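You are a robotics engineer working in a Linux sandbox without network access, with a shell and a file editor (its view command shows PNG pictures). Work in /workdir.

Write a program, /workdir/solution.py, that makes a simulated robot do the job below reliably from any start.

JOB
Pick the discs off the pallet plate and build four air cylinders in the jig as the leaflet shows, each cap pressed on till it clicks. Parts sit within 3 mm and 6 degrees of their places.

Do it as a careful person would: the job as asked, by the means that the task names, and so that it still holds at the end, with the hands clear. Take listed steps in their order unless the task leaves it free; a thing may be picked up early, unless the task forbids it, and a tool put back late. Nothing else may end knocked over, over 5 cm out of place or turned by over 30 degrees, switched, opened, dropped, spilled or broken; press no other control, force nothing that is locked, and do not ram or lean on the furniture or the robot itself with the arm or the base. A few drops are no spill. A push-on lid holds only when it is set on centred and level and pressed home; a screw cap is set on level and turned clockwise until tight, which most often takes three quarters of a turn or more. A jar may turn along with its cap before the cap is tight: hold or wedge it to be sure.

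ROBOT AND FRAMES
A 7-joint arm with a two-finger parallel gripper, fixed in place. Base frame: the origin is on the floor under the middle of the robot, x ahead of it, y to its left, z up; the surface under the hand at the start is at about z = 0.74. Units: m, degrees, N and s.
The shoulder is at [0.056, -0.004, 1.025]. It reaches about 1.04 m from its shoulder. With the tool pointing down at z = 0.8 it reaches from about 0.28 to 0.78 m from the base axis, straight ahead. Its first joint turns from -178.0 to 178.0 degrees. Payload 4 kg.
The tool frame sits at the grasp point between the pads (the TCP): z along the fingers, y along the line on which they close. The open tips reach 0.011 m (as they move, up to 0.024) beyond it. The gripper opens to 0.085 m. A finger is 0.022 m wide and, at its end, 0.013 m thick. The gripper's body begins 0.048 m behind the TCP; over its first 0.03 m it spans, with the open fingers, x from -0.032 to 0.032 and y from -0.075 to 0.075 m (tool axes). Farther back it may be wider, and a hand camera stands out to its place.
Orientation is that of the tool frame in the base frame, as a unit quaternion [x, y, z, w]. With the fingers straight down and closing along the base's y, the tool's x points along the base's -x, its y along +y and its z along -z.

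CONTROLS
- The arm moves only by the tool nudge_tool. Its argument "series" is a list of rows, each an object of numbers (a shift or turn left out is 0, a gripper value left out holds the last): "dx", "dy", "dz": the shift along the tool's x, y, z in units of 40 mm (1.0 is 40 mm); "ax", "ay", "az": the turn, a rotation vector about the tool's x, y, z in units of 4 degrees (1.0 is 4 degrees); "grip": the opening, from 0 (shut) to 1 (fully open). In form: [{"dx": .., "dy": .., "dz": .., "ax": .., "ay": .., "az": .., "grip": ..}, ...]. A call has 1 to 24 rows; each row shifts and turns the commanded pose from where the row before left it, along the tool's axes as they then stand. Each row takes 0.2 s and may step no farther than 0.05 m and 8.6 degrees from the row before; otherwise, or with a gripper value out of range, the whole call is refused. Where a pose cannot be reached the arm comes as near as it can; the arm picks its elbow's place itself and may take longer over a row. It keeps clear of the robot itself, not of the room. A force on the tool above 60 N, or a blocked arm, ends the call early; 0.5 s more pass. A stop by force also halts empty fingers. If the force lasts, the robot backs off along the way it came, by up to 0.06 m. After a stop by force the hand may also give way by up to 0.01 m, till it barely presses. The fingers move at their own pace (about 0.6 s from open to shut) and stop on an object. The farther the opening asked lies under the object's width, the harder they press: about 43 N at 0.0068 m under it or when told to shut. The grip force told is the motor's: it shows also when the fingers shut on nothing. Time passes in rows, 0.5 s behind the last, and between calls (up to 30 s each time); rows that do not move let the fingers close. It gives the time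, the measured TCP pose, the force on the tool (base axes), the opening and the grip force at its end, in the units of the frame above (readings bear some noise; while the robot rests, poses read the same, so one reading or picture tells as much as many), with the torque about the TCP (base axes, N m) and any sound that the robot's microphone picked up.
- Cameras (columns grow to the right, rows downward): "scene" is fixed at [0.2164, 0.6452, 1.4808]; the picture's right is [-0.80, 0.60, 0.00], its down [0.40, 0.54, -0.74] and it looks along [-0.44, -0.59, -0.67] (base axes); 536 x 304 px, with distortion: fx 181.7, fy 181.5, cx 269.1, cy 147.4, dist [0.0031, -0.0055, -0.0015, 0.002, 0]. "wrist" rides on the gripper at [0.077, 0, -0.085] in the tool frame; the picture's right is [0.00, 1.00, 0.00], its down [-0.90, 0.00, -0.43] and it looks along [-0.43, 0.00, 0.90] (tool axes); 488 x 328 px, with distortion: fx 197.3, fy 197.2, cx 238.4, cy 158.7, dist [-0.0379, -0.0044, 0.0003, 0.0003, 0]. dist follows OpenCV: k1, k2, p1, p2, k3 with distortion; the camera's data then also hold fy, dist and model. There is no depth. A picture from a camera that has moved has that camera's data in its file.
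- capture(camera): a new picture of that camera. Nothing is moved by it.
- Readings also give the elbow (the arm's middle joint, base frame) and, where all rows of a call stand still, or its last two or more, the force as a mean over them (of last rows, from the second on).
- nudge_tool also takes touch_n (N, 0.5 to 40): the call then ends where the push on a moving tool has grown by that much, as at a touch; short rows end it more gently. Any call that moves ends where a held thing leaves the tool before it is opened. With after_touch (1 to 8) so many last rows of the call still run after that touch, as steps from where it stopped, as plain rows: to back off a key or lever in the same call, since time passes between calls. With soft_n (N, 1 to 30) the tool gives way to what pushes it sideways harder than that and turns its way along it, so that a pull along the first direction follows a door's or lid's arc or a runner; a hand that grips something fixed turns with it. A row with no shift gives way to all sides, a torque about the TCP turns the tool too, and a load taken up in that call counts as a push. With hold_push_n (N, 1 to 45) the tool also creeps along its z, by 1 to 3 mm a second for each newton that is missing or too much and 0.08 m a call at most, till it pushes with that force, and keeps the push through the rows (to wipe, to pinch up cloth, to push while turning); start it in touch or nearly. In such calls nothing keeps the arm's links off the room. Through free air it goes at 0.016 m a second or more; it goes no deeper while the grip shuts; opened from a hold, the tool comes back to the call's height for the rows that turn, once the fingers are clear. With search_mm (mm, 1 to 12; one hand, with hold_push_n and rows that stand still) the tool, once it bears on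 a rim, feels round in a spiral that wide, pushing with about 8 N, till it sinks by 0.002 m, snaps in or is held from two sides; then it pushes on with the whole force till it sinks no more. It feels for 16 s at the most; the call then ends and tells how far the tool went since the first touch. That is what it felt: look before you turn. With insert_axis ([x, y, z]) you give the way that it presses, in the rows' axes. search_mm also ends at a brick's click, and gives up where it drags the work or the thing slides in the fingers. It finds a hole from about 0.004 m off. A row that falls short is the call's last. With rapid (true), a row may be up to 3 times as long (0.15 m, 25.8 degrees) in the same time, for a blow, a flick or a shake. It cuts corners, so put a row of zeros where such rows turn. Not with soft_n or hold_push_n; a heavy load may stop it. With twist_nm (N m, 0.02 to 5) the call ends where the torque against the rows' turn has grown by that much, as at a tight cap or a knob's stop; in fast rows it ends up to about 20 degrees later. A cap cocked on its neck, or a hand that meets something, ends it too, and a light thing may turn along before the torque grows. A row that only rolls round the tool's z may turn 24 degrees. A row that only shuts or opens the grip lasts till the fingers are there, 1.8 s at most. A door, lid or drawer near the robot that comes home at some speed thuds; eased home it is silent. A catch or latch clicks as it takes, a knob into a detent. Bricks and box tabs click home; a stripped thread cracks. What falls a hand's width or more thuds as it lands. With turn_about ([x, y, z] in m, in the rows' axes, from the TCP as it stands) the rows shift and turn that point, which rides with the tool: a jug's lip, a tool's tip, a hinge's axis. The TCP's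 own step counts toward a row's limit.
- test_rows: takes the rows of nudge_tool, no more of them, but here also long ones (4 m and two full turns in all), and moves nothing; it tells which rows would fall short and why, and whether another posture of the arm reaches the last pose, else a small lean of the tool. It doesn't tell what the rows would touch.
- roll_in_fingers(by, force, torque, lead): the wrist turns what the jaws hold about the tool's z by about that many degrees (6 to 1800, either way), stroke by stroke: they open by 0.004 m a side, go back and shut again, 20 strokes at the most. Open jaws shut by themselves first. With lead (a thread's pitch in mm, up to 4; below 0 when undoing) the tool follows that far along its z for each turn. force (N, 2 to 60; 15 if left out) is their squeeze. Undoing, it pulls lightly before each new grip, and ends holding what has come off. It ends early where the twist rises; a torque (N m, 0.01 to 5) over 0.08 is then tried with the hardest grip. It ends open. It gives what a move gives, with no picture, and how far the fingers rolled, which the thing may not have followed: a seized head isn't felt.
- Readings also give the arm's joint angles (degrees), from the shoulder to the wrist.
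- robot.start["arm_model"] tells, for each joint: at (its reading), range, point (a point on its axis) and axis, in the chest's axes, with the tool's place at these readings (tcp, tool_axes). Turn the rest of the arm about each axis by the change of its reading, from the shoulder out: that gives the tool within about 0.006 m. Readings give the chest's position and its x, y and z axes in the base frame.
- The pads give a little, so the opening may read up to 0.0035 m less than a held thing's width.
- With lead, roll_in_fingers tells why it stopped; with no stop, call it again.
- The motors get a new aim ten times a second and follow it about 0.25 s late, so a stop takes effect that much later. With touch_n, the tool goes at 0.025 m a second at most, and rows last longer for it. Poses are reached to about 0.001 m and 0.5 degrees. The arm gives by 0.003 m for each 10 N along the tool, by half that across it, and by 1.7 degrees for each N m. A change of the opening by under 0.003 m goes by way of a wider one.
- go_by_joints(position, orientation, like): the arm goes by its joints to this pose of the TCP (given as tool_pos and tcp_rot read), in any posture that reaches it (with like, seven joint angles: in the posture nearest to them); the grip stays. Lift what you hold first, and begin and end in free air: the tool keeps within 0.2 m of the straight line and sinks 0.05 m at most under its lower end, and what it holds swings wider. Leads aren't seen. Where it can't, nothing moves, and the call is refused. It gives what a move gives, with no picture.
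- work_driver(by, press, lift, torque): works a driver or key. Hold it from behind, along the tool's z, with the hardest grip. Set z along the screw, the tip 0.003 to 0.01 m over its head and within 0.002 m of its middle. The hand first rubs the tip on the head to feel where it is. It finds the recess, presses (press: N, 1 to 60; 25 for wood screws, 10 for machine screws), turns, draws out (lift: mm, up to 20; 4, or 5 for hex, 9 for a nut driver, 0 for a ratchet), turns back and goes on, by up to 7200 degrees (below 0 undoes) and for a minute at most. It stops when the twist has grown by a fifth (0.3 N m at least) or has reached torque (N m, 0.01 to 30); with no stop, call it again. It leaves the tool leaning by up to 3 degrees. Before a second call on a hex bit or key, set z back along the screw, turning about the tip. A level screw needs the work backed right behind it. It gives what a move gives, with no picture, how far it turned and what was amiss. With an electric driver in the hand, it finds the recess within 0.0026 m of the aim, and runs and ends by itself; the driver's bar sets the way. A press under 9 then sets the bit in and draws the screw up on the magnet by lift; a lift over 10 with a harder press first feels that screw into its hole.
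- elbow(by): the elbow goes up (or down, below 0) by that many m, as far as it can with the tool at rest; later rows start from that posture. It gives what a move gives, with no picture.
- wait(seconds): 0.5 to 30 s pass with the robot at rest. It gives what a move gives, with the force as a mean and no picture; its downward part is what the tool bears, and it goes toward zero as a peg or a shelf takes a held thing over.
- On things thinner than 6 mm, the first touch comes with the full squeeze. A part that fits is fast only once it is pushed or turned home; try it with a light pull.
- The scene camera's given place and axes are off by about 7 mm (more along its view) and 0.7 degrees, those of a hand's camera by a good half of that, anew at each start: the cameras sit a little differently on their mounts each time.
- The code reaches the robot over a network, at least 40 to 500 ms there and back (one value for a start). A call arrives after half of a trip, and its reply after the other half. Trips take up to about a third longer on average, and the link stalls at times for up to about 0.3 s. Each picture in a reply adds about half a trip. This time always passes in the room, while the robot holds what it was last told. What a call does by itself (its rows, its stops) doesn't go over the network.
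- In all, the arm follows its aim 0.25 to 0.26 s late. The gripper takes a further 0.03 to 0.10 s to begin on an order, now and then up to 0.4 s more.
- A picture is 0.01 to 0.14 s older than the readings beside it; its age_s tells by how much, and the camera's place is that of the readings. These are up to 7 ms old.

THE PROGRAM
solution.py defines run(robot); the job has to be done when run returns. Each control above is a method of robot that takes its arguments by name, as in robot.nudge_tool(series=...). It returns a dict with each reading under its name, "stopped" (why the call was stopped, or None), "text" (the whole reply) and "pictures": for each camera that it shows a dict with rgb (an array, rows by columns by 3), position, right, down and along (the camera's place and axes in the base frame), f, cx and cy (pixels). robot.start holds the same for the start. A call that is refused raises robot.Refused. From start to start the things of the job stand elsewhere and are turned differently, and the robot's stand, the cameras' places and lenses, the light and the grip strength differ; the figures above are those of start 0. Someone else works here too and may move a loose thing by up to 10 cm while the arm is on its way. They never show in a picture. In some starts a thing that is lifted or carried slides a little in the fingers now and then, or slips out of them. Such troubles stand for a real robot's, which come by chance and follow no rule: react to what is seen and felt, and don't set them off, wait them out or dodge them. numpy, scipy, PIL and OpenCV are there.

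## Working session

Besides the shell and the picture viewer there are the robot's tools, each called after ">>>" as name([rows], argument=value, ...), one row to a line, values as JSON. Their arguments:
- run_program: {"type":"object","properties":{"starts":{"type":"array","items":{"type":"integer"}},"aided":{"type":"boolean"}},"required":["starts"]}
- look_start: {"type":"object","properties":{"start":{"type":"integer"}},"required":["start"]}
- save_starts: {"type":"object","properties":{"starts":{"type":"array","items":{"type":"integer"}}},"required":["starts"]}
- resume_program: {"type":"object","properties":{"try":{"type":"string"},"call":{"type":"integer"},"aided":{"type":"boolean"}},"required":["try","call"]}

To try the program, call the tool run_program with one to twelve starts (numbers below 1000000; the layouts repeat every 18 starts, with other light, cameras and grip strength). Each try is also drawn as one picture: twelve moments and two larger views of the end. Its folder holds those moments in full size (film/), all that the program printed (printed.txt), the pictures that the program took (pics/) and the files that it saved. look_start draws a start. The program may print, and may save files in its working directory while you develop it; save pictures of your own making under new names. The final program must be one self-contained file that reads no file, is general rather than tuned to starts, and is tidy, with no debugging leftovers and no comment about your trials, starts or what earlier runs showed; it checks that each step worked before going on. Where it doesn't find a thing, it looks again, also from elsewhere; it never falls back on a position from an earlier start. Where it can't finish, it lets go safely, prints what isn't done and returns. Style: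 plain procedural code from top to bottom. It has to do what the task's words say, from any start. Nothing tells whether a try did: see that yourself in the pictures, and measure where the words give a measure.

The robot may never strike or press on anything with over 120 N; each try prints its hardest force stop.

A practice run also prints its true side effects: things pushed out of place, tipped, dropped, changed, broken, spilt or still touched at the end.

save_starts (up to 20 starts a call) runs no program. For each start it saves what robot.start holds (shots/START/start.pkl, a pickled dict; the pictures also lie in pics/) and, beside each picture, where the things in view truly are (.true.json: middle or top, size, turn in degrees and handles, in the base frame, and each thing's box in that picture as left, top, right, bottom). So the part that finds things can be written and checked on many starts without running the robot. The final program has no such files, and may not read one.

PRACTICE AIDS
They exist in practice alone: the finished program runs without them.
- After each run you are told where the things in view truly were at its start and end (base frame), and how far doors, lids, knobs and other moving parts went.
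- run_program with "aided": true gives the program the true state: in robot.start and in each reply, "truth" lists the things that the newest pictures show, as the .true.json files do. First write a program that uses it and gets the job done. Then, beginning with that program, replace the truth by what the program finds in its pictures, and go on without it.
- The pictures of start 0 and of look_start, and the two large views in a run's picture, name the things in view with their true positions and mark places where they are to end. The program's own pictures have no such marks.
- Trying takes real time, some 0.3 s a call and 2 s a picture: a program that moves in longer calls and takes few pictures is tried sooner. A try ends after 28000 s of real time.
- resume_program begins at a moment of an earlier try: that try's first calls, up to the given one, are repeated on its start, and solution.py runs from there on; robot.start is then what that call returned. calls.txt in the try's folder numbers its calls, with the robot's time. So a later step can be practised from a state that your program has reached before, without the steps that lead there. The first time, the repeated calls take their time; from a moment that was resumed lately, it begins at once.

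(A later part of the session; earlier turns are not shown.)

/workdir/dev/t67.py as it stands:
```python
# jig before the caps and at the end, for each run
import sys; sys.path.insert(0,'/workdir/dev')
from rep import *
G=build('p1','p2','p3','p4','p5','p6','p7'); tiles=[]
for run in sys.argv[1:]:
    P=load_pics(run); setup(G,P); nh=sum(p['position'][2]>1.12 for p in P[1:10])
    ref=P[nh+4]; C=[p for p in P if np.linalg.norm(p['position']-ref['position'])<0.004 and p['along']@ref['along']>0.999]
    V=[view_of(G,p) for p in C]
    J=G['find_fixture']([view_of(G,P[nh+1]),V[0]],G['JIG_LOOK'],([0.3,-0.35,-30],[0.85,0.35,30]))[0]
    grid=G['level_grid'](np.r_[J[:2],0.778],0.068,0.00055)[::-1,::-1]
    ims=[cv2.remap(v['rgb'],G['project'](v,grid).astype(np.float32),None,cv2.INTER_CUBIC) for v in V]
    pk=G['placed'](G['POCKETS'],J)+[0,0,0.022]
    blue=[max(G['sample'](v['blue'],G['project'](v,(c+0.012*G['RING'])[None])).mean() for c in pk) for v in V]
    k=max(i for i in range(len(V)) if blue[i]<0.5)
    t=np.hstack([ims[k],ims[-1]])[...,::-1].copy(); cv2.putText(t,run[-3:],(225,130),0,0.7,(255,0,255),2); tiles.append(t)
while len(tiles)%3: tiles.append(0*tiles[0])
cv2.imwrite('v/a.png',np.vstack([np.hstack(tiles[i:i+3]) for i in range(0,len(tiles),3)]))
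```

View /workdir/v/a.png

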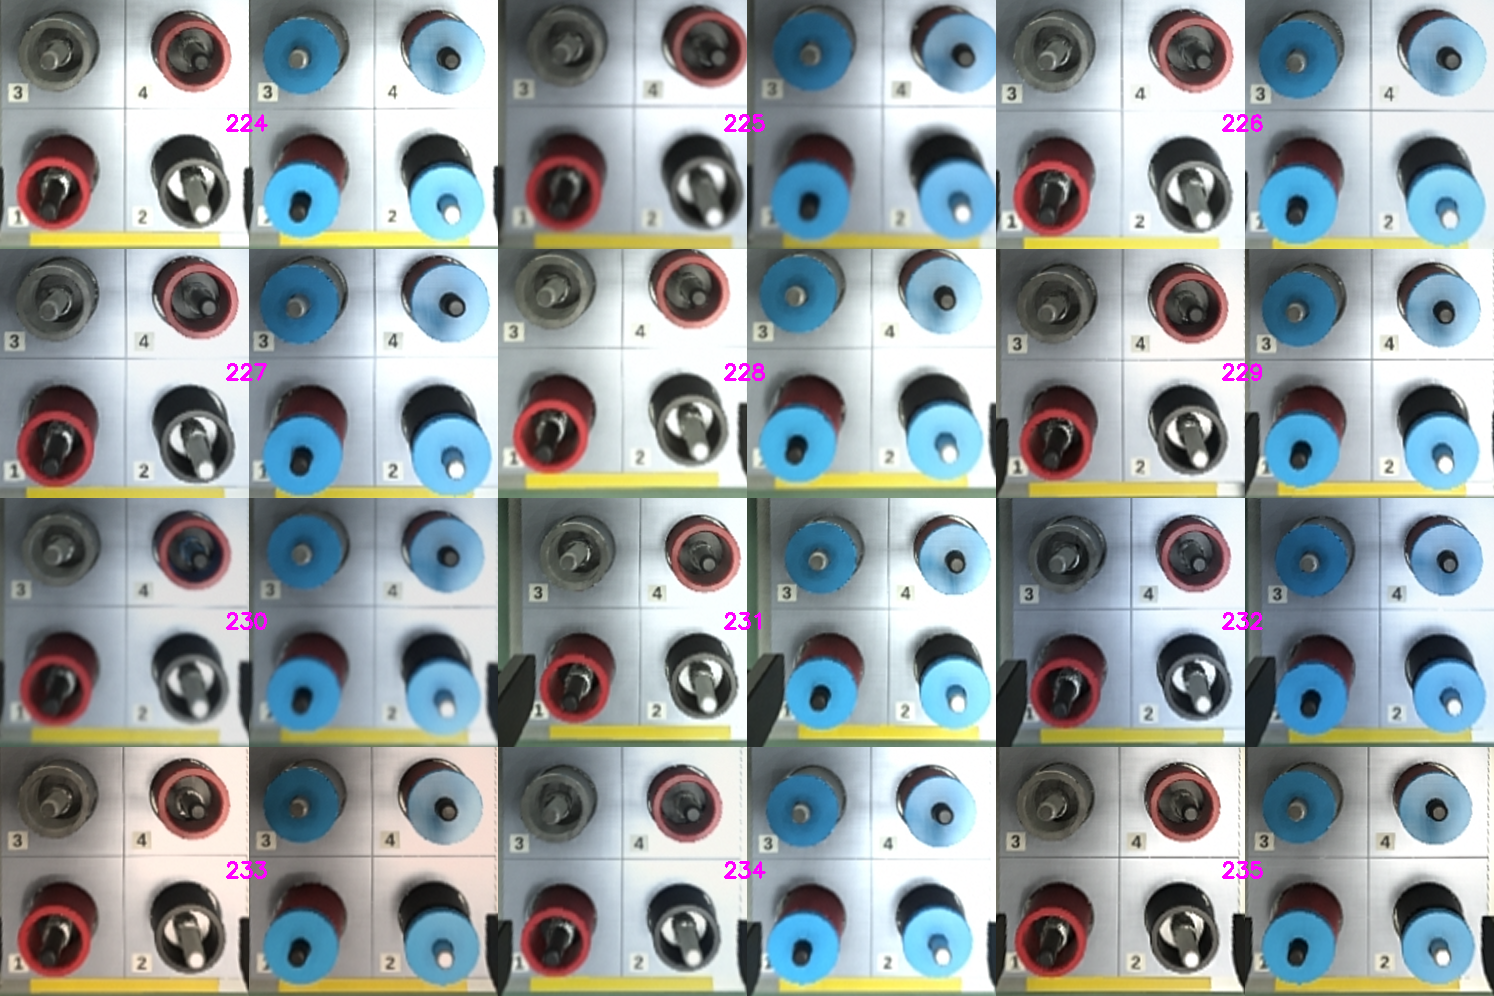

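>>> run_program(starts=[236,237,238,239,240,241,302,339,376,413,450,487], aided=false)

```text
start 236: the program ran to its end; ended at 1216 s after 579 calls; force stops 0; side effects: none; picture: runs/039_start236/film.png
truly, at the start (base frame, m): cylinder disc middle [0.509, 0.383, 0.798], turned -90.0 degrees; rod piston middle [0.722, -0.25, 0.755], turned -56.0 degrees; return spring middle [0.567, -0.128, 0.753], turned 89.0 degrees; cylinder disc middle [0.571, 0.257, 0.797], turned -90.0 degrees; rod piston middle [0.545, -0.184, 0.763], turned -151.0 degrees; return spring middle [0.564, -0.309, 0.747], turned 178.0 degrees; cylinder disc middle [0.571, 0.383, 0.798], turned -90.0 degrees; rod piston middle [0.508, -0.329, 0.755], turned -94.0 degrees; cylinder disc middle [0.509, 0.257, 0.798], turned -90.0 degrees; rod piston middle [0.648, -0.065, 0.755], turned -19.0 degrees; return spring middle [0.456, -0.181, 0.753], turned 32.0 degrees; cylinder cap middle [0.569, -0.056, 0.744], turned -28.0 degrees; cylinder cap middle [0.618, 0.019, 0.744], turned -139.0 degrees; cylinder cap middle [0.627, -0.358, 0.744], turned 94.0 degrees; cylinder cap middle [0.42, -0.245, 0.744], turned -7.0 degrees; pallet plate middle [0.54, 0.32, 0.767], turned 0.0 degrees
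truly, at the end (base frame, m): cylinder disc middle [0.538, 0.031, 0.768], turned -89.0 degrees; rod piston middle [0.538, 0.032, 0.776], turned -56.0 degrees; cylinder disc middle [0.463, 0.031, 0.767], turned -88.0 degrees; rod piston middle [0.537, 0.107, 0.776], turned -150.0 degrees; cylinder disc middle [0.537, 0.107, 0.768], turned -97.0 degrees; rod piston middle [0.462, 0.031, 0.776], turned -50.0 degrees; cylinder disc middle [0.462, 0.109, 0.768], turned -105.0 degrees; rod piston middle [0.462, 0.108, 0.776], turned -18.0 degrees; cylinder cap middle [0.462, 0.109, 0.781], turned -32.0 degrees; cylinder cap middle [0.538, 0.107, 0.781], turned -137.0 degrees; cylinder cap middle [0.538, 0.031, 0.781], turned 138.0 degrees; cylinder cap middle [0.463, 0.031, 0.781], turned -16.0 degrees; pallet plate middle [0.54, 0.32, 0.767], turned 0.0 degrees; leaflet middle [0.804, 0.03, 0.873], turned -90.0 degrees
All four cylinders are built.

start 237: the program ran to its end; ended at 1028 s after 595 calls; force stops 0; side effects: none; picture: runs/039_start237/film.png
truly, at the start (base frame, m): cylinder disc middle [0.559, 0.283, 0.798], turned -90.0 degrees; rod piston middle [0.639, -0.136, 0.755], turned -34.0 degrees; return spring middle [0.721, -0.147, 0.745], turned -28.0 degrees; cylinder disc middle [0.621, 0.157, 0.797], turned -90.0 degrees; rod piston middle [0.748, -0.425, 0.755], turned -7.0 degrees; return spring middle [0.584, -0.227, 0.753], turned -136.0 degrees; cylinder disc middle [0.621, 0.283, 0.798], turned -90.0 degrees; rod piston middle [0.533, -0.337, 0.763], turned 73.0 degrees; return spring middle [0.408, -0.133, 0.745], turned -91.0 degrees; cylinder disc middle [0.559, 0.157, 0.798], turned -90.0 degrees; rod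 piston middle [0.588, -0.35, 0.763], turned 87.0 degrees; return spring middle [0.607, -0.278, 0.753], turned -58.0 degrees; cylinder cap middle [0.693, 0.073, 0.744], turned 23.0 degrees; cylinder cap middle [0.683, -0.05, 0.744], turned 78.0 degrees; cylinder cap middle [0.484, -0.409, 0.744], turned 47.0 degrees; cylinder cap middle [0.428, -0.152, 0.744], turned 78.0 degrees
truly, at the end (base frame, m): cylinder disc middle [0.588, -0.069, 0.768], turned -90.0 degrees; rod piston middle [0.511, 0.008, 0.776], turned -41.0 degrees; cylinder disc middle [0.512, -0.068, 0.767], turned -89.0 degrees; rod piston middle [0.511, -0.068, 0.776], turned 91.0 degrees; cylinder disc middle [0.588, 0.008, 0.768], turned -112.0 degrees; rod piston middle [0.588, 0.008, 0.776], turned 73.0 degrees; cylinder disc middle [0.511, 0.008, 0.768], turned -109.0 degrees; rod piston middle [0.588, -0.069, 0.776], turned 110.0 degrees; cylinder cap middle [0.588, -0.069, 0.781], turned 33.0 degrees; cylinder cap middle [0.512, -0.068, 0.779], turned 80.0 degrees; cylinder cap middle [0.511, 0.008, 0.781], turned 38.0 degrees; cylinder cap middle [0.588, 0.008, 0.781], turned 71.0 degrees; pallet plate middle [0.59, 0.22, 0.767], turned 0.0 degrees; leaflet middle [0.846, 0.095, 0.873], turned -94.0 degrees
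cylinder 3, cap: the fingers did not close on the part
All four cylinders are built.

start 238: the program ran to its end; ended at 1016 s after 534 calls; force stops 0; side effects: none; picture: runs/039_start238/film.png
truly, at the start (base frame, m): cylinder disc middle [0.509, 0.333, 0.798], turned -90.0 degrees; rod piston middle [0.659, -0.003, 0.755], turned -129.0 degrees; return spring middle [0.459, -0.257, 0.753], turned -79.0 degrees; cylinder disc middle [0.571, 0.207, 0.797], turned -90.0 degrees; rod piston middle [0.646, -0.263, 0.763], turned -155.0 degrees; return spring middle [0.722, -0.211, 0.745], turned 102.0 degrees; cylinder disc middle [0.571, 0.333, 0.798], turned -90.0 degrees; rod piston middle [0.483, -0.362, 0.76], turned -7.0 degrees; return spring middle [0.585, -0.092, 0.745], turned -7.0 degrees; cylinder disc middle [0.509, 0.207, 0.798], turned -90.0 degrees; rod piston middle [0.338, -0.144, 0.755], turned 63.0 degrees; return spring middle [0.51, -0.153, 0.753], turned -41.0 degrees; cylinder cap middle [0.402, 0.022, 0.755], turned 144.0 degrees; cylinder cap middle [0.653, -0.069, 0.744], turned -126.0 degrees; cylinder cap middle [0.576, -0.236, 0.752], turned -19.0 degrees; cylinder cap middle [0.707, -0.265, 0.744], turned 178.0 degrees
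truly, at the end (base frame, m): cylinder disc middle [0.539, -0.018, 0.768], turned -89.0 degrees; rod piston middle [0.539, -0.019, 0.776], turned -136.0 degrees; cylinder disc middle [0.461, -0.019, 0.767], turned -90.0 degrees; rod piston middle [0.461, -0.019, 0.776], turned -156.0 degrees; cylinder disc middle [0.537, 0.057, 0.768], turned -97.0 degrees; rod piston middle [0.537, 0.057, 0.776], turned -5.0 degrees; cylinder disc middle [0.463, 0.059, 0.768], turned -105.0 degrees; rod piston middle [0.463, 0.059, 0.776], turned 63.0 degrees; cylinder cap middle [0.539, -0.018, 0.781], turned 153.0 degrees; cylinder cap middle [0.463, 0.059, 0.781], turned -127.0 degrees; cylinder cap middle [0.537, 0.057, 0.781], turned -19.0 degrees; cylinder cap middle [0.461, -0.019, 0.781], turned 178.0 degrees; pallet plate middle [0.54, 0.27, 0.767], turned 0.0 degrees; leaflet middle [0.805, 0.03, 0.873], turned -88.0 degrees
All four cylinders are built.

start 239: the program ran to its end; ended at 1032 s after 570 calls; force stops 0; side effects: none; picture: runs/039_start239/film.png
truly, at the start (base frame, m): cylinder disc middle [0.509, 0.333, 0.798], turned -90.0 degrees; rod piston middle [0.629, -0.416, 0.755], turned 12.0 degrees; return spring middle [0.487, -0.261, 0.753], turned 64.0 degrees; cylinder disc middle [0.571, 0.207, 0.797], turned -90.0 degrees; rod piston middle [0.573, -0.399, 0.755], turned 43.0 degrees; return spring middle [0.38, -0.281, 0.745], turned -97.0 degrees; cylinder disc middle [0.571, 0.333, 0.798], turned -90.0 degrees; rod piston middle [0.647, -0.084, 0.755], turned -47.0 degrees; return spring middle [0.76, -0.256, 0.745], turned -32.0 degrees; cylinder disc middle [0.509, 0.207, 0.798], turned -90.0 degrees;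 rod piston middle [0.639, 0.107, 0.755], turned -40.0 degrees; return spring middle [0.633, -0.198, 0.753], turned 16.0 degrees; cylinder cap middle [0.54, -0.255, 0.753], turned 88.0 degrees; cylinder cap middle [0.561, -0.175, 0.756], turned -117.0 degrees; cylinder cap middle [0.435, -0.118, 0.744], turned -112.0 degrees; cylinder cap middle [0.694, -0.264, 0.744], turned 135.0 degrees
truly, at the end (base frame, m): cylinder disc middle [0.538, -0.018, 0.768], turned -90.0 degrees; rod piston middle [0.538, -0.018, 0.776], turned 12.0 degrees; cylinder disc middle [0.462, -0.019, 0.767], turned -91.0 degrees; rod piston middle [0.462, -0.02, 0.776], turned 38.0 degrees; cylinder disc middle [0.538, 0.057, 0.768], turned -107.0 degrees; rod piston middle [0.538, 0.056, 0.776], turned -49.0 degrees; cylinder disc middle [0.461, 0.058, 0.768], turned -105.0 degrees; rod piston middle [0.461, 0.058, 0.776], turned -39.0 degrees; cylinder cap middle [0.462, -0.019, 0.781], turned 87.0 degrees; cylinder cap middle [0.539, 0.057, 0.781], turned -115.0 degrees; cylinder cap middle [0.461, 0.058, 0.781], turned -114.0 degrees; cylinder cap middle [0.538, -0.018, 0.781], turned 135.0 degrees; pallet plate middle [0.54, 0.27, 0.767], turned 0.0 degrees; leaflet middle [0.782, 0.041, 0.873], turned -90.0 degrees
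cylinder 2, piston: stopped in row 1: the held thing left the tool; the commanded pose is now the measured one
All four cylinders are built.

start 240: the program ran to its end; ended at 1083 s after 587 calls; force stops 0; side effects: none; picture: runs/039_start240/film.png
truly, at the start (base frame, m): cylinder disc middle [0.559, 0.333, 0.798], turned -90.0 degrees; rod piston middle [0.631, -0.253, 0.763], turned -169.0 degrees; return spring middle [0.546, -0.29, 0.753], turned 127.0 degrees; cylinder disc middle [0.621, 0.207, 0.797], turned -90.0 degrees; rod piston middle [0.703, -0.075, 0.755], turned -83.0 degrees; return spring middle [0.451, -0.356, 0.745], turned 161.0 degrees; cylinder disc middle [0.621, 0.333, 0.798], turned -90.0 degrees; rod piston middle [0.457, -0.416, 0.755], turned 121.0 degrees; return spring middle [0.739, -0.208, 0.745], turned 46.0 degrees; cylinder disc middle [0.559, 0.207, 0.798], turned -90.0 degrees; rod piston middle [0.511, -0.143, 0.763], turned 90.0 degrees; return spring middle [0.584, -0.383, 0.745], turned -47.0 degrees; cylinder cap middle [0.645, -0.016, 0.749], turned -171.0 degrees; cylinder cap middle [0.535, 0.116, 0.754], turned 74.0 degrees; cylinder cap middle [0.455, -0.208, 0.744], turned -66.0 degrees; cylinder cap middle [0.671, -0.384, 0.744], turned 104.0 degrees
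truly, at the end (base frame, m): cylinder disc middle [0.588, -0.018, 0.768], turned -90.0 degrees; rod piston middle [0.512, 0.057, 0.776], turned -169.0 degrees; cylinder disc middle [0.512, -0.019, 0.767], turned -89.0 degrees; rod piston middle [0.512, -0.019, 0.776], turned -91.0 degrees; cylinder disc middle [0.588, 0.058, 0.768], turned -119.0 degrees; rod piston middle [0.589, 0.057, 0.776], turned 173.0 degrees; cylinder disc middle [0.512, 0.057, 0.768], turned -96.0 degrees; rod piston middle [0.588, -0.018, 0.776], turned 97.0 degrees; cylinder cap middle [0.512, 0.057, 0.781], turned -176.0 degrees; cylinder cap middle [0.589, -0.018, 0.781], turned -77.0 degrees; cylinder cap middle [0.512, -0.019, 0.781], turned -36.0 degrees; cylinder cap middle [0.588, 0.058, 0.781], turned 84.0 degrees; pallet plate middle [0.591, 0.27, 0.767], turned 0.0 degrees; leaflet middle [0.842, 0.105, 0.873], turned -88.0 degrees
All four cylinders are built.

start 241: the program ran to its end; ended at 1126 s after 619 calls; force stops 0; side effects: none; picture: runs/039_start241/film.png
truly, at the start (base frame, m): cylinder disc middle [0.459, 0.233, 0.798], turned -90.0 degrees; rod piston middle [0.521, -0.291, 0.763], turned -152.0 degrees; return spring middle [0.543, -0.105, 0.745], turned 60.0 degrees; cylinder disc middle [0.521, 0.107, 0.797], turned -90.0 degrees; rod piston middle [0.585, -0.129, 0.755], turned 175.0 degrees; return spring middle [0.499, -0.386, 0.753], turned -146.0 degrees; cylinder disc middle [0.521, 0.233, 0.798], turned -90.0 degrees; rod piston middle [0.312, -0.364, 0.755], turned 86.0 degrees; return spring middle [0.631, -0.477, 0.745], turned -81.0 degrees; cylinder disc middle [0.459, 0.107, 0.798], turned -90.0 degrees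; rod piston middle [0.587, -0.191, 0.755], turned -172.0 degrees; return spring middle [0.541, -0.532, 0.745], turned 103.0 degrees; cylinder cap middle [0.423, -0.506, 0.744], turned -161.0 degrees; cylinder cap middle [0.351, -0.062, 0.754], turned 83.0 degrees; cylinder cap middle [0.662, -0.383, 0.744], turned -77.0 degrees; cylinder cap middle [0.396, -0.368, 0.749], turned 178.0 degrees
truly, at the end (base frame, m): cylinder disc middle [0.489, -0.118, 0.768], turned -91.0 degrees; rod piston middle [0.413, -0.043, 0.776], turned -160.0 degrees; cylinder disc middle [0.413, -0.119, 0.767], turned -92.0 degrees; rod piston middle [0.487, -0.043, 0.776], turned -178.0 degrees; cylinder disc middle [0.487, -0.043, 0.768], turned -109.0 degrees; rod piston middle [0.413, -0.119, 0.776], turned 132.0 degrees; cylinder disc middle [0.413, -0.043, 0.768], turned -113.0 degrees; rod piston middle [0.488, -0.118, 0.776], turned -158.0 degrees; cylinder cap middle [0.413, -0.119, 0.781], turned -161.0 degrees; cylinder cap middle [0.489, -0.118, 0.781], turned 88.0 degrees; cylinder cap middle [0.487, -0.043, 0.781], turned -24.0 degrees; cylinder cap middle [0.413, -0.043, 0.781], turned 178.0 degrees; pallet plate middle [0.49, 0.17, 0.767], turned 0.0 degrees; leaflet middle [0.754, -0.066, 0.873], turned -89.0 degrees
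All four cylinders are built.

start 302: the program ran to its end; ended at 1426 s after 677 calls; force stops 0; side effects: none; picture: runs/039_start302/film.png
truly, at the start (base frame, m): cylinder disc middle [0.609, 0.333, 0.798], turned -90.0 degrees; rod piston middle [0.8, -0.177, 0.755], turned 92.0 degrees; cylinder disc middle [0.671, 0.207, 0.797], turned -90.0 degrees; rod piston middle [0.747, -0.081, 0.755], turned -47.0 degrees; return spring middle [0.71, 0.057, 0.745], turned 160.0 degrees; cylinder disc middle [0.671, 0.333, 0.798], turned -90.0 degrees; rod piston middle [0.649, -0.388, 0.755], turned -162.0 degrees; return spring middle [0.636, -0.183, 0.753], turned -127.0 degrees; cylinder disc middle [0.609, 0.207, 0.798], turned -90.0 degrees; rod piston middle [0.864, -0.199, 0.755], turned 107.0 degrees; return spring middle [0.67, -0.084, 0.745], turned 25.0 degrees; cylinder cap middle [0.575, -0.102, 0.744], turned 36.0 degrees; cylinder cap middle [0.75, -0.363, 0.748], turned -80.0 degrees; cylinder cap middle [0.658, -0.24, 0.752], turned 90.0 degrees; cylinder cap middle [0.64, -0.016, 0.761], turned -122.0 degrees; pallet plate middle [0.64, 0.27, 0.767], turned 0.0 degrees
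truly, at the end (base frame, m): cylinder disc middle [0.638, -0.018, 0.768], turned -87.0 degrees; rod piston middle [0.563, 0.057, 0.776], turned 145.0 degrees; cylinder disc middle [0.561, -0.018, 0.767], turned -91.0 degrees; rod piston middle [0.561, -0.019, 0.776], turned -17.0 degrees; cylinder disc middle [0.638, 0.057, 0.768], turned -95.0 degrees; rod piston middle [0.638, 0.057, 0.776], turned -156.0 degrees; cylinder disc middle [0.563, 0.057, 0.768], turned -104.0 degrees; rod piston middle [0.638, -0.017, 0.776], turned -163.0 degrees; cylinder cap middle [0.561, -0.018, 0.781], turned 34.0 degrees; cylinder cap middle [0.638, -0.018, 0.781], turned -133.0 degrees; cylinder cap middle [0.563, 0.057, 0.781], turned 97.0 degrees; cylinder cap middle [0.638, 0.057, 0.781], turned -115.0 degrees; pallet plate middle [0.64, 0.27, 0.767], turned 0.0 degrees; leaflet middle [0.899, 0.094, 0.873], turned -92.0 degrees
All four cylinders are built.

start 339: the program ran to its end; ended at 1206 s after 614 calls; force stops 0; side effects: none; picture: runs/039_start339/film.png
truly, at the start (base frame, m): cylinder disc middle [0.559, 0.433, 0.798], turned -90.0 degrees; rod piston middle [0.535, -0.244, 0.763], turned 175.0 degrees; return spring middle [0.818, -0.191, 0.745], turned 36.0 degrees; cylinder disc middle [0.621, 0.307, 0.797], turned -90.0 degrees; rod piston middle [0.51, -0.123, 0.763], turned -86.0 degrees; return spring middle [0.472, 0.014, 0.745], turned 71.0 degrees; cylinder disc middle [0.621, 0.433, 0.798], turned -90.0 degrees; rod piston middle [0.459, -0.159, 0.755], turned -85.0 degrees; return spring middle [0.779, -0.136, 0.745], turned 167.0 degrees; cylinder disc middle [0.559, 0.307, 0.798], turned -90.0 degrees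; rod piston middle [0.425, -0.24, 0.755], turned 70.0 degrees; return spring middle [0.561, -0.035, 0.753], turned 27.0 degrees; cylinder cap middle [0.702, -0.279, 0.744], turned 77.0 degrees; cylinder cap middle [0.603, -0.244, 0.752], turned -135.0 degrees; cylinder cap middle [0.655, 0.007, 0.744], turned 65.0 degrees; cylinder cap middle [0.666, 0.127, 0.744], turned 93.0 degrees
truly, at the end (base frame, m): cylinder disc middle [0.587, 0.082, 0.768], turned -90.0 degrees; rod piston middle [0.588, 0.082, 0.776], turned 175.0 degrees; cylinder disc middle [0.512, 0.081, 0.767], turned -89.0 degrees; rod piston middle [0.589, 0.158, 0.776], turned -49.0 degrees; cylinder disc middle [0.589, 0.158, 0.768], turned -121.0 degrees; rod piston middle [0.512, 0.081, 0.776], turned -84.0 degrees; cylinder disc middle [0.513, 0.158, 0.768], turned -91.0 degrees; rod piston middle [0.514, 0.158, 0.776], turned 131.0 degrees; cylinder cap middle [0.512, 0.081, 0.781], turned 71.0 degrees; cylinder cap middle [0.587, 0.082, 0.781], turned -135.0 degrees; cylinder cap middle [0.513, 0.158, 0.781], turned 57.0 degrees; cylinder cap middle [0.589, 0.158, 0.781], turned 94.0 degrees; leaflet middle [0.82, 0.125, 0.873], turned -91.0 degrees; pallet plate middle [0.59, 0.37, 0.767], turned 0.0 degrees
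All four cylinders are built.

start 376: the program ran to its end; ended at 1051 s after 536 calls; force stops 0; side effects: none; picture: runs/039_start376/film.png
truly, at the start (base frame, m): cylinder disc middle [0.509, 0.383, 0.798], turned -90.0 degrees; rod piston middle [0.59, -0.149, 0.763], turned 71.0 degrees; return spring middle [0.718, -0.271, 0.745], turned 120.0 degrees; cylinder disc middle [0.571, 0.257, 0.797], turned -90.0 degrees; rod piston middle [0.613, -0.089, 0.763], turned 6.0 degrees; return spring middle [0.381, -0.008, 0.745], turned -19.0 degrees; cylinder disc middle [0.571, 0.383, 0.798], turned -90.0 degrees; rod piston middle [0.675, -0.18, 0.755], turned -159.0 degrees; cylinder disc middle [0.509, 0.257, 0.798], turned -90.0 degrees; rod piston middle [0.347, 0.115, 0.755], turned -67.0 degrees; return spring middle [0.483, -0.05, 0.745], turned 135.0 degrees; cylinder cap middle [0.583, -0.315, 0.746], turned -144.0 degrees; cylinder cap middle [0.629, -0.009, 0.744], turned -58.0 degrees; cylinder cap middle [0.519, -0.219, 0.752], turned 103.0 degrees; cylinder cap middle [0.47, -0.133, 0.752], turned -22.0 degrees
truly, at the end (base frame, m): cylinder disc middle [0.539, 0.032, 0.768], turned -91.0 degrees; rod piston middle [0.539, 0.032, 0.776], turned 94.0 degrees; cylinder disc middle [0.462, 0.033, 0.767], turned -86.0 degrees; rod piston middle [0.538, 0.109, 0.776], turned 5.0 degrees; cylinder disc middle [0.538, 0.109, 0.768], turned -97.0 degrees; rod piston middle [0.462, 0.032, 0.776], turned -137.0 degrees; cylinder disc middle [0.461, 0.109, 0.768], turned -105.0 degrees; rod piston middle [0.461, 0.109, 0.776], turned -67.0 degrees; cylinder cap middle [0.539, 0.032, 0.781], turned -145.0 degrees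; cylinder cap middle [0.538, 0.108, 0.781], turned -50.0 degrees; cylinder cap middle [0.461, 0.109, 0.781], turned 104.0 degrees; cylinder cap middle [0.462, 0.033, 0.781], turned -7.0 degrees; pallet plate middle [0.54, 0.32, 0.767], turned 0.0 degrees; leaflet middle [0.791, 0.082, 0.873], turned -93.0 degrees
All four cylinders are built.

start 413: the program ran to its end; ended at 1248 s after 618 calls; force stops 0; side effects: none; picture: runs/039_start413/film.png
truly, at the start (base frame, m): cylinder disc middle [0.609, 0.233, 0.798], turned -90.0 degrees; rod piston middle [0.462, -0.293, 0.755], turned 92.0 degrees; return spring middle [0.662, -0.272, 0.753], turned -139.0 degrees; cylinder disc middle [0.671, 0.107, 0.797], turned -90.0 degrees; rod piston middle [0.63, -0.465, 0.755], turned 15.0 degrees; return spring middle [0.548, -0.472, 0.745], turned -107.0 degrees; cylinder disc middle [0.671, 0.233, 0.798], turned -90.0 degrees; rod piston middle [0.467, -0.143, 0.755], turned -76.0 degrees; return spring middle [0.762, -0.157, 0.745], turned -38.0 degrees; cylinder disc middle [0.609, 0.107, 0.798], turned -90.0 degrees; rod piston middle [0.709, -0.216, 0.755], turned 128.0 degrees; return spring middle [0.769, -0.43, 0.747], turned 83.0 degrees; cylinder cap middle [0.54, -0.414, 0.746], turned -48.0 degrees; cylinder cap middle [0.748, 0.002, 0.744], turned 37.0 degrees; cylinder cap middle [0.63, -0.351, 0.752], turned -37.0 degrees; cylinder cap middle [0.604, -0.277, 0.752], turned 82.0 degrees
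truly, at the end (base frame, m): cylinder disc middle [0.562, -0.042, 0.768], turned -113.0 degrees; rod piston middle [0.562, -0.042, 0.776], turned 107.0 degrees; cylinder disc middle [0.562, -0.117, 0.767], turned -88.0 degrees; rod piston middle [0.639, -0.043, 0.776], turned -24.0 degrees; cylinder disc middle [0.638, -0.042, 0.768], turned -120.0 degrees; rod piston middle [0.562, -0.117, 0.776], turned -76.0 degrees; cylinder disc middle [0.638, -0.119, 0.768], turned -83.0 degrees; rod piston middle [0.638, -0.12, 0.776], turned 122.0 degrees; cylinder cap middle [0.562, -0.042, 0.781], turned -47.0 degrees; cylinder cap middle [0.639, -0.042, 0.781], turned 1.0 degrees; cylinder cap middle [0.638, -0.119, 0.781], turned -34.0 degrees; cylinder cap middle [0.562, -0.117, 0.781], turned 74.0 degrees; pallet plate middle [0.64, 0.17, 0.767], turned 0.0 degrees; leaflet middle [0.903, -0.055, 0.873], turned -87.0 degrees
All four cylinders are built.

start 450: the program ran to its end; ended at 1273 s after 644 calls; force stops 0; side effects: none; picture: runs/039_start450/film.png
truly, at the start (base frame, m): cylinder disc middle [0.509, 0.283, 0.798], turned -90.0 degrees; rod piston middle [0.38, -0.377, 0.755], turned -113.0 degrees; return spring middle [0.76, -0.244, 0.745], turned -114.0 degrees; cylinder disc middle [0.571, 0.157, 0.797], turned -90.0 degrees; rod piston middle [0.509, -0.367, 0.763], turned -151.0 degrees; return spring middle [0.692, -0.348, 0.745], turned 98.0 degrees; cylinder disc middle [0.571, 0.283, 0.798], turned -90.0 degrees; rod piston middle [0.527, -0.302, 0.763], turned -59.0 degrees; return spring middle [0.603, -0.15, 0.745], turned 177.0 degrees; cylinder disc middle [0.509, 0.157, 0.798], turned -90.0 degrees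; rod piston middle [0.465, -0.28, 0.763], turned 112.0 degrees; return spring middle [0.541, -0.437, 0.745], turned -75.0 degrees; cylinder cap middle [0.583, -0.305, 0.752], turned -87.0 degrees; cylinder cap middle [0.404, -0.23, 0.744], turned 95.0 degrees; cylinder cap middle [0.651, -0.447, 0.744], turned 175.0 degrees; cylinder cap middle [0.661, -0.215, 0.75], turned -103.0 degrees
truly, at the end (base frame, m): cylinder disc middle [0.539, -0.068, 0.768], turned -87.0 degrees; rod piston middle [0.462, 0.008, 0.776], turned -112.0 degrees; cylinder disc middle [0.461, -0.068, 0.767], turned -86.0 degrees; rod piston middle [0.461, -0.068, 0.776], turned -151.0 degrees; cylinder disc middle [0.539, 0.008, 0.768], turned -112.0 degrees; rod piston middle [0.539, 0.008, 0.776], turned -23.0 degrees; cylinder disc middle [0.462, 0.008, 0.768], turned -107.0 degrees; rod piston middle [0.538, -0.069, 0.776], turned 112.0 degrees; cylinder cap middle [0.461, -0.068, 0.781], turned -94.0 degrees; cylinder cap middle [0.462, 0.008, 0.781], turned 95.0 degrees; cylinder cap middle [0.539, -0.068, 0.781], turned 123.0 degrees; cylinder cap middle [0.539, 0.008, 0.781], turned -39.0 degrees; pallet plate middle [0.54, 0.22, 0.767], turned 0.0 degrees; leaflet middle [0.751, 0.109, 0.873], turned -93.0 degrees
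cylinder 3, cap: stopped in row 1: the held thing left the tool; the commanded pose is now the measured one
All four cylinders are built.

start 487: the program ran to its end; ended at 1211 s after 593 calls; force stops 0; side effects: none; picture: runs/039_start487/film.png
truly, at the start (base frame, m): cylinder disc middle [0.609, 0.333, 0.798], turned -90.0 degrees; rod piston middle [0.497, -0.211, 0.755], turned 3.0 degrees; return spring middle [0.687, -0.238, 0.753], turned -42.0 degrees; cylinder disc middle [0.671, 0.207, 0.797], turned -90.0 degrees; rod piston middle [0.611, -0.32, 0.763], turned -141.0 degrees; return spring middle [0.58, -0.219, 0.753], turned -148.0 degrees; cylinder disc middle [0.671, 0.333, 0.798], turned -90.0 degrees; rod piston middle [0.641, -0.199, 0.763], turned 173.0 degrees; return spring middle [0.453, -0.021, 0.745], turned 167.0 degrees; cylinder disc middle [0.609, 0.207, 0.798], turned -90.0 degrees; rod piston middle [0.468, -0.076, 0.755], turned 91.0 degrees; return spring middle [0.679, -0.095, 0.745], turned 98.0 degrees; cylinder cap middle [0.773, -0.041, 0.744], turned -32.0 degrees; cylinder cap middle [0.765, -0.293, 0.749], turned -33.0 degrees; cylinder cap middle [0.519, -0.33, 0.744], turned -168.0 degrees; cylinder cap middle [0.688, -0.137, 0.752], turned 114.0 degrees
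truly, at the end (base frame, m): cylinder disc middle [0.638, -0.017, 0.768], turned -97.0 degrees; rod piston middle [0.562, 0.057, 0.776], turned 3.0 degrees; cylinder disc middle [0.562, -0.018, 0.767], turned -92.0 degrees; rod piston middle [0.639, 0.056, 0.776], turned -104.0 degrees; cylinder disc middle [0.639, 0.057, 0.768], turned -100.0 degrees; rod piston middle [0.562, -0.019, 0.776], turned 173.0 degrees; cylinder disc middle [0.562, 0.058, 0.768], turned -105.0 degrees; rod piston middle [0.637, -0.017, 0.776], turned 84.0 degrees; cylinder cap middle [0.638, -0.017, 0.781], turned -18.0 degrees; cylinder cap middle [0.562, -0.018, 0.779], turned -10.0 degrees; cylinder cap middle [0.562, 0.058, 0.781], turned -160.0 degrees; cylinder cap middle [0.639, 0.057, 0.781], turned 113.0 degrees; pallet plate middle [0.64, 0.27, 0.767], turned 0.0 degrees; leaflet middle [0.914, 0.02, 0.873], turned -90.0 degrees
All four cylinders are built.
```

```bash
cd /workdir && python dev/t67.py $(ls runs | grep ^039_) && cmp solution.py runs/039_start487/solution.py && cmp solution.py runs/038_start224/solution.py && echo same file; grep -n -i -E "dbg|debug|#D|open\(|pickle|truth|import " solution.py; wc -l solution.py
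```

```text
same file
7:from contextlib import suppress
9:import cv2
10:import numpy as np
11:from scipy.optimize import least_squares
12:from scipy.spatial.transform import Rotation
1579 solution.py
```

View /workdir/v/a.png

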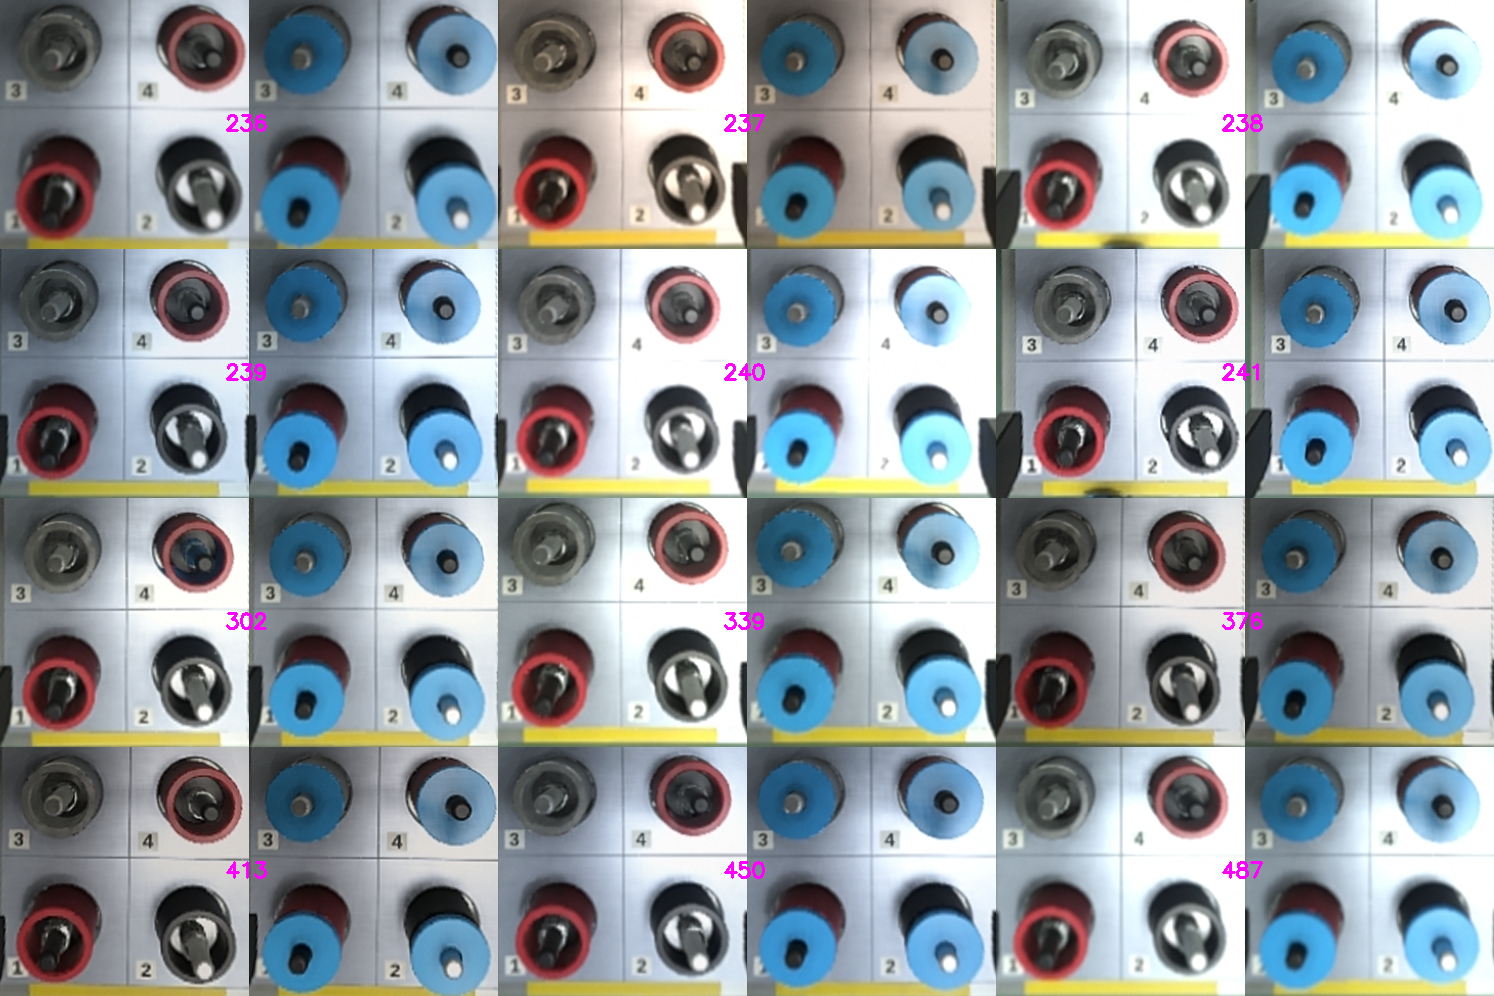

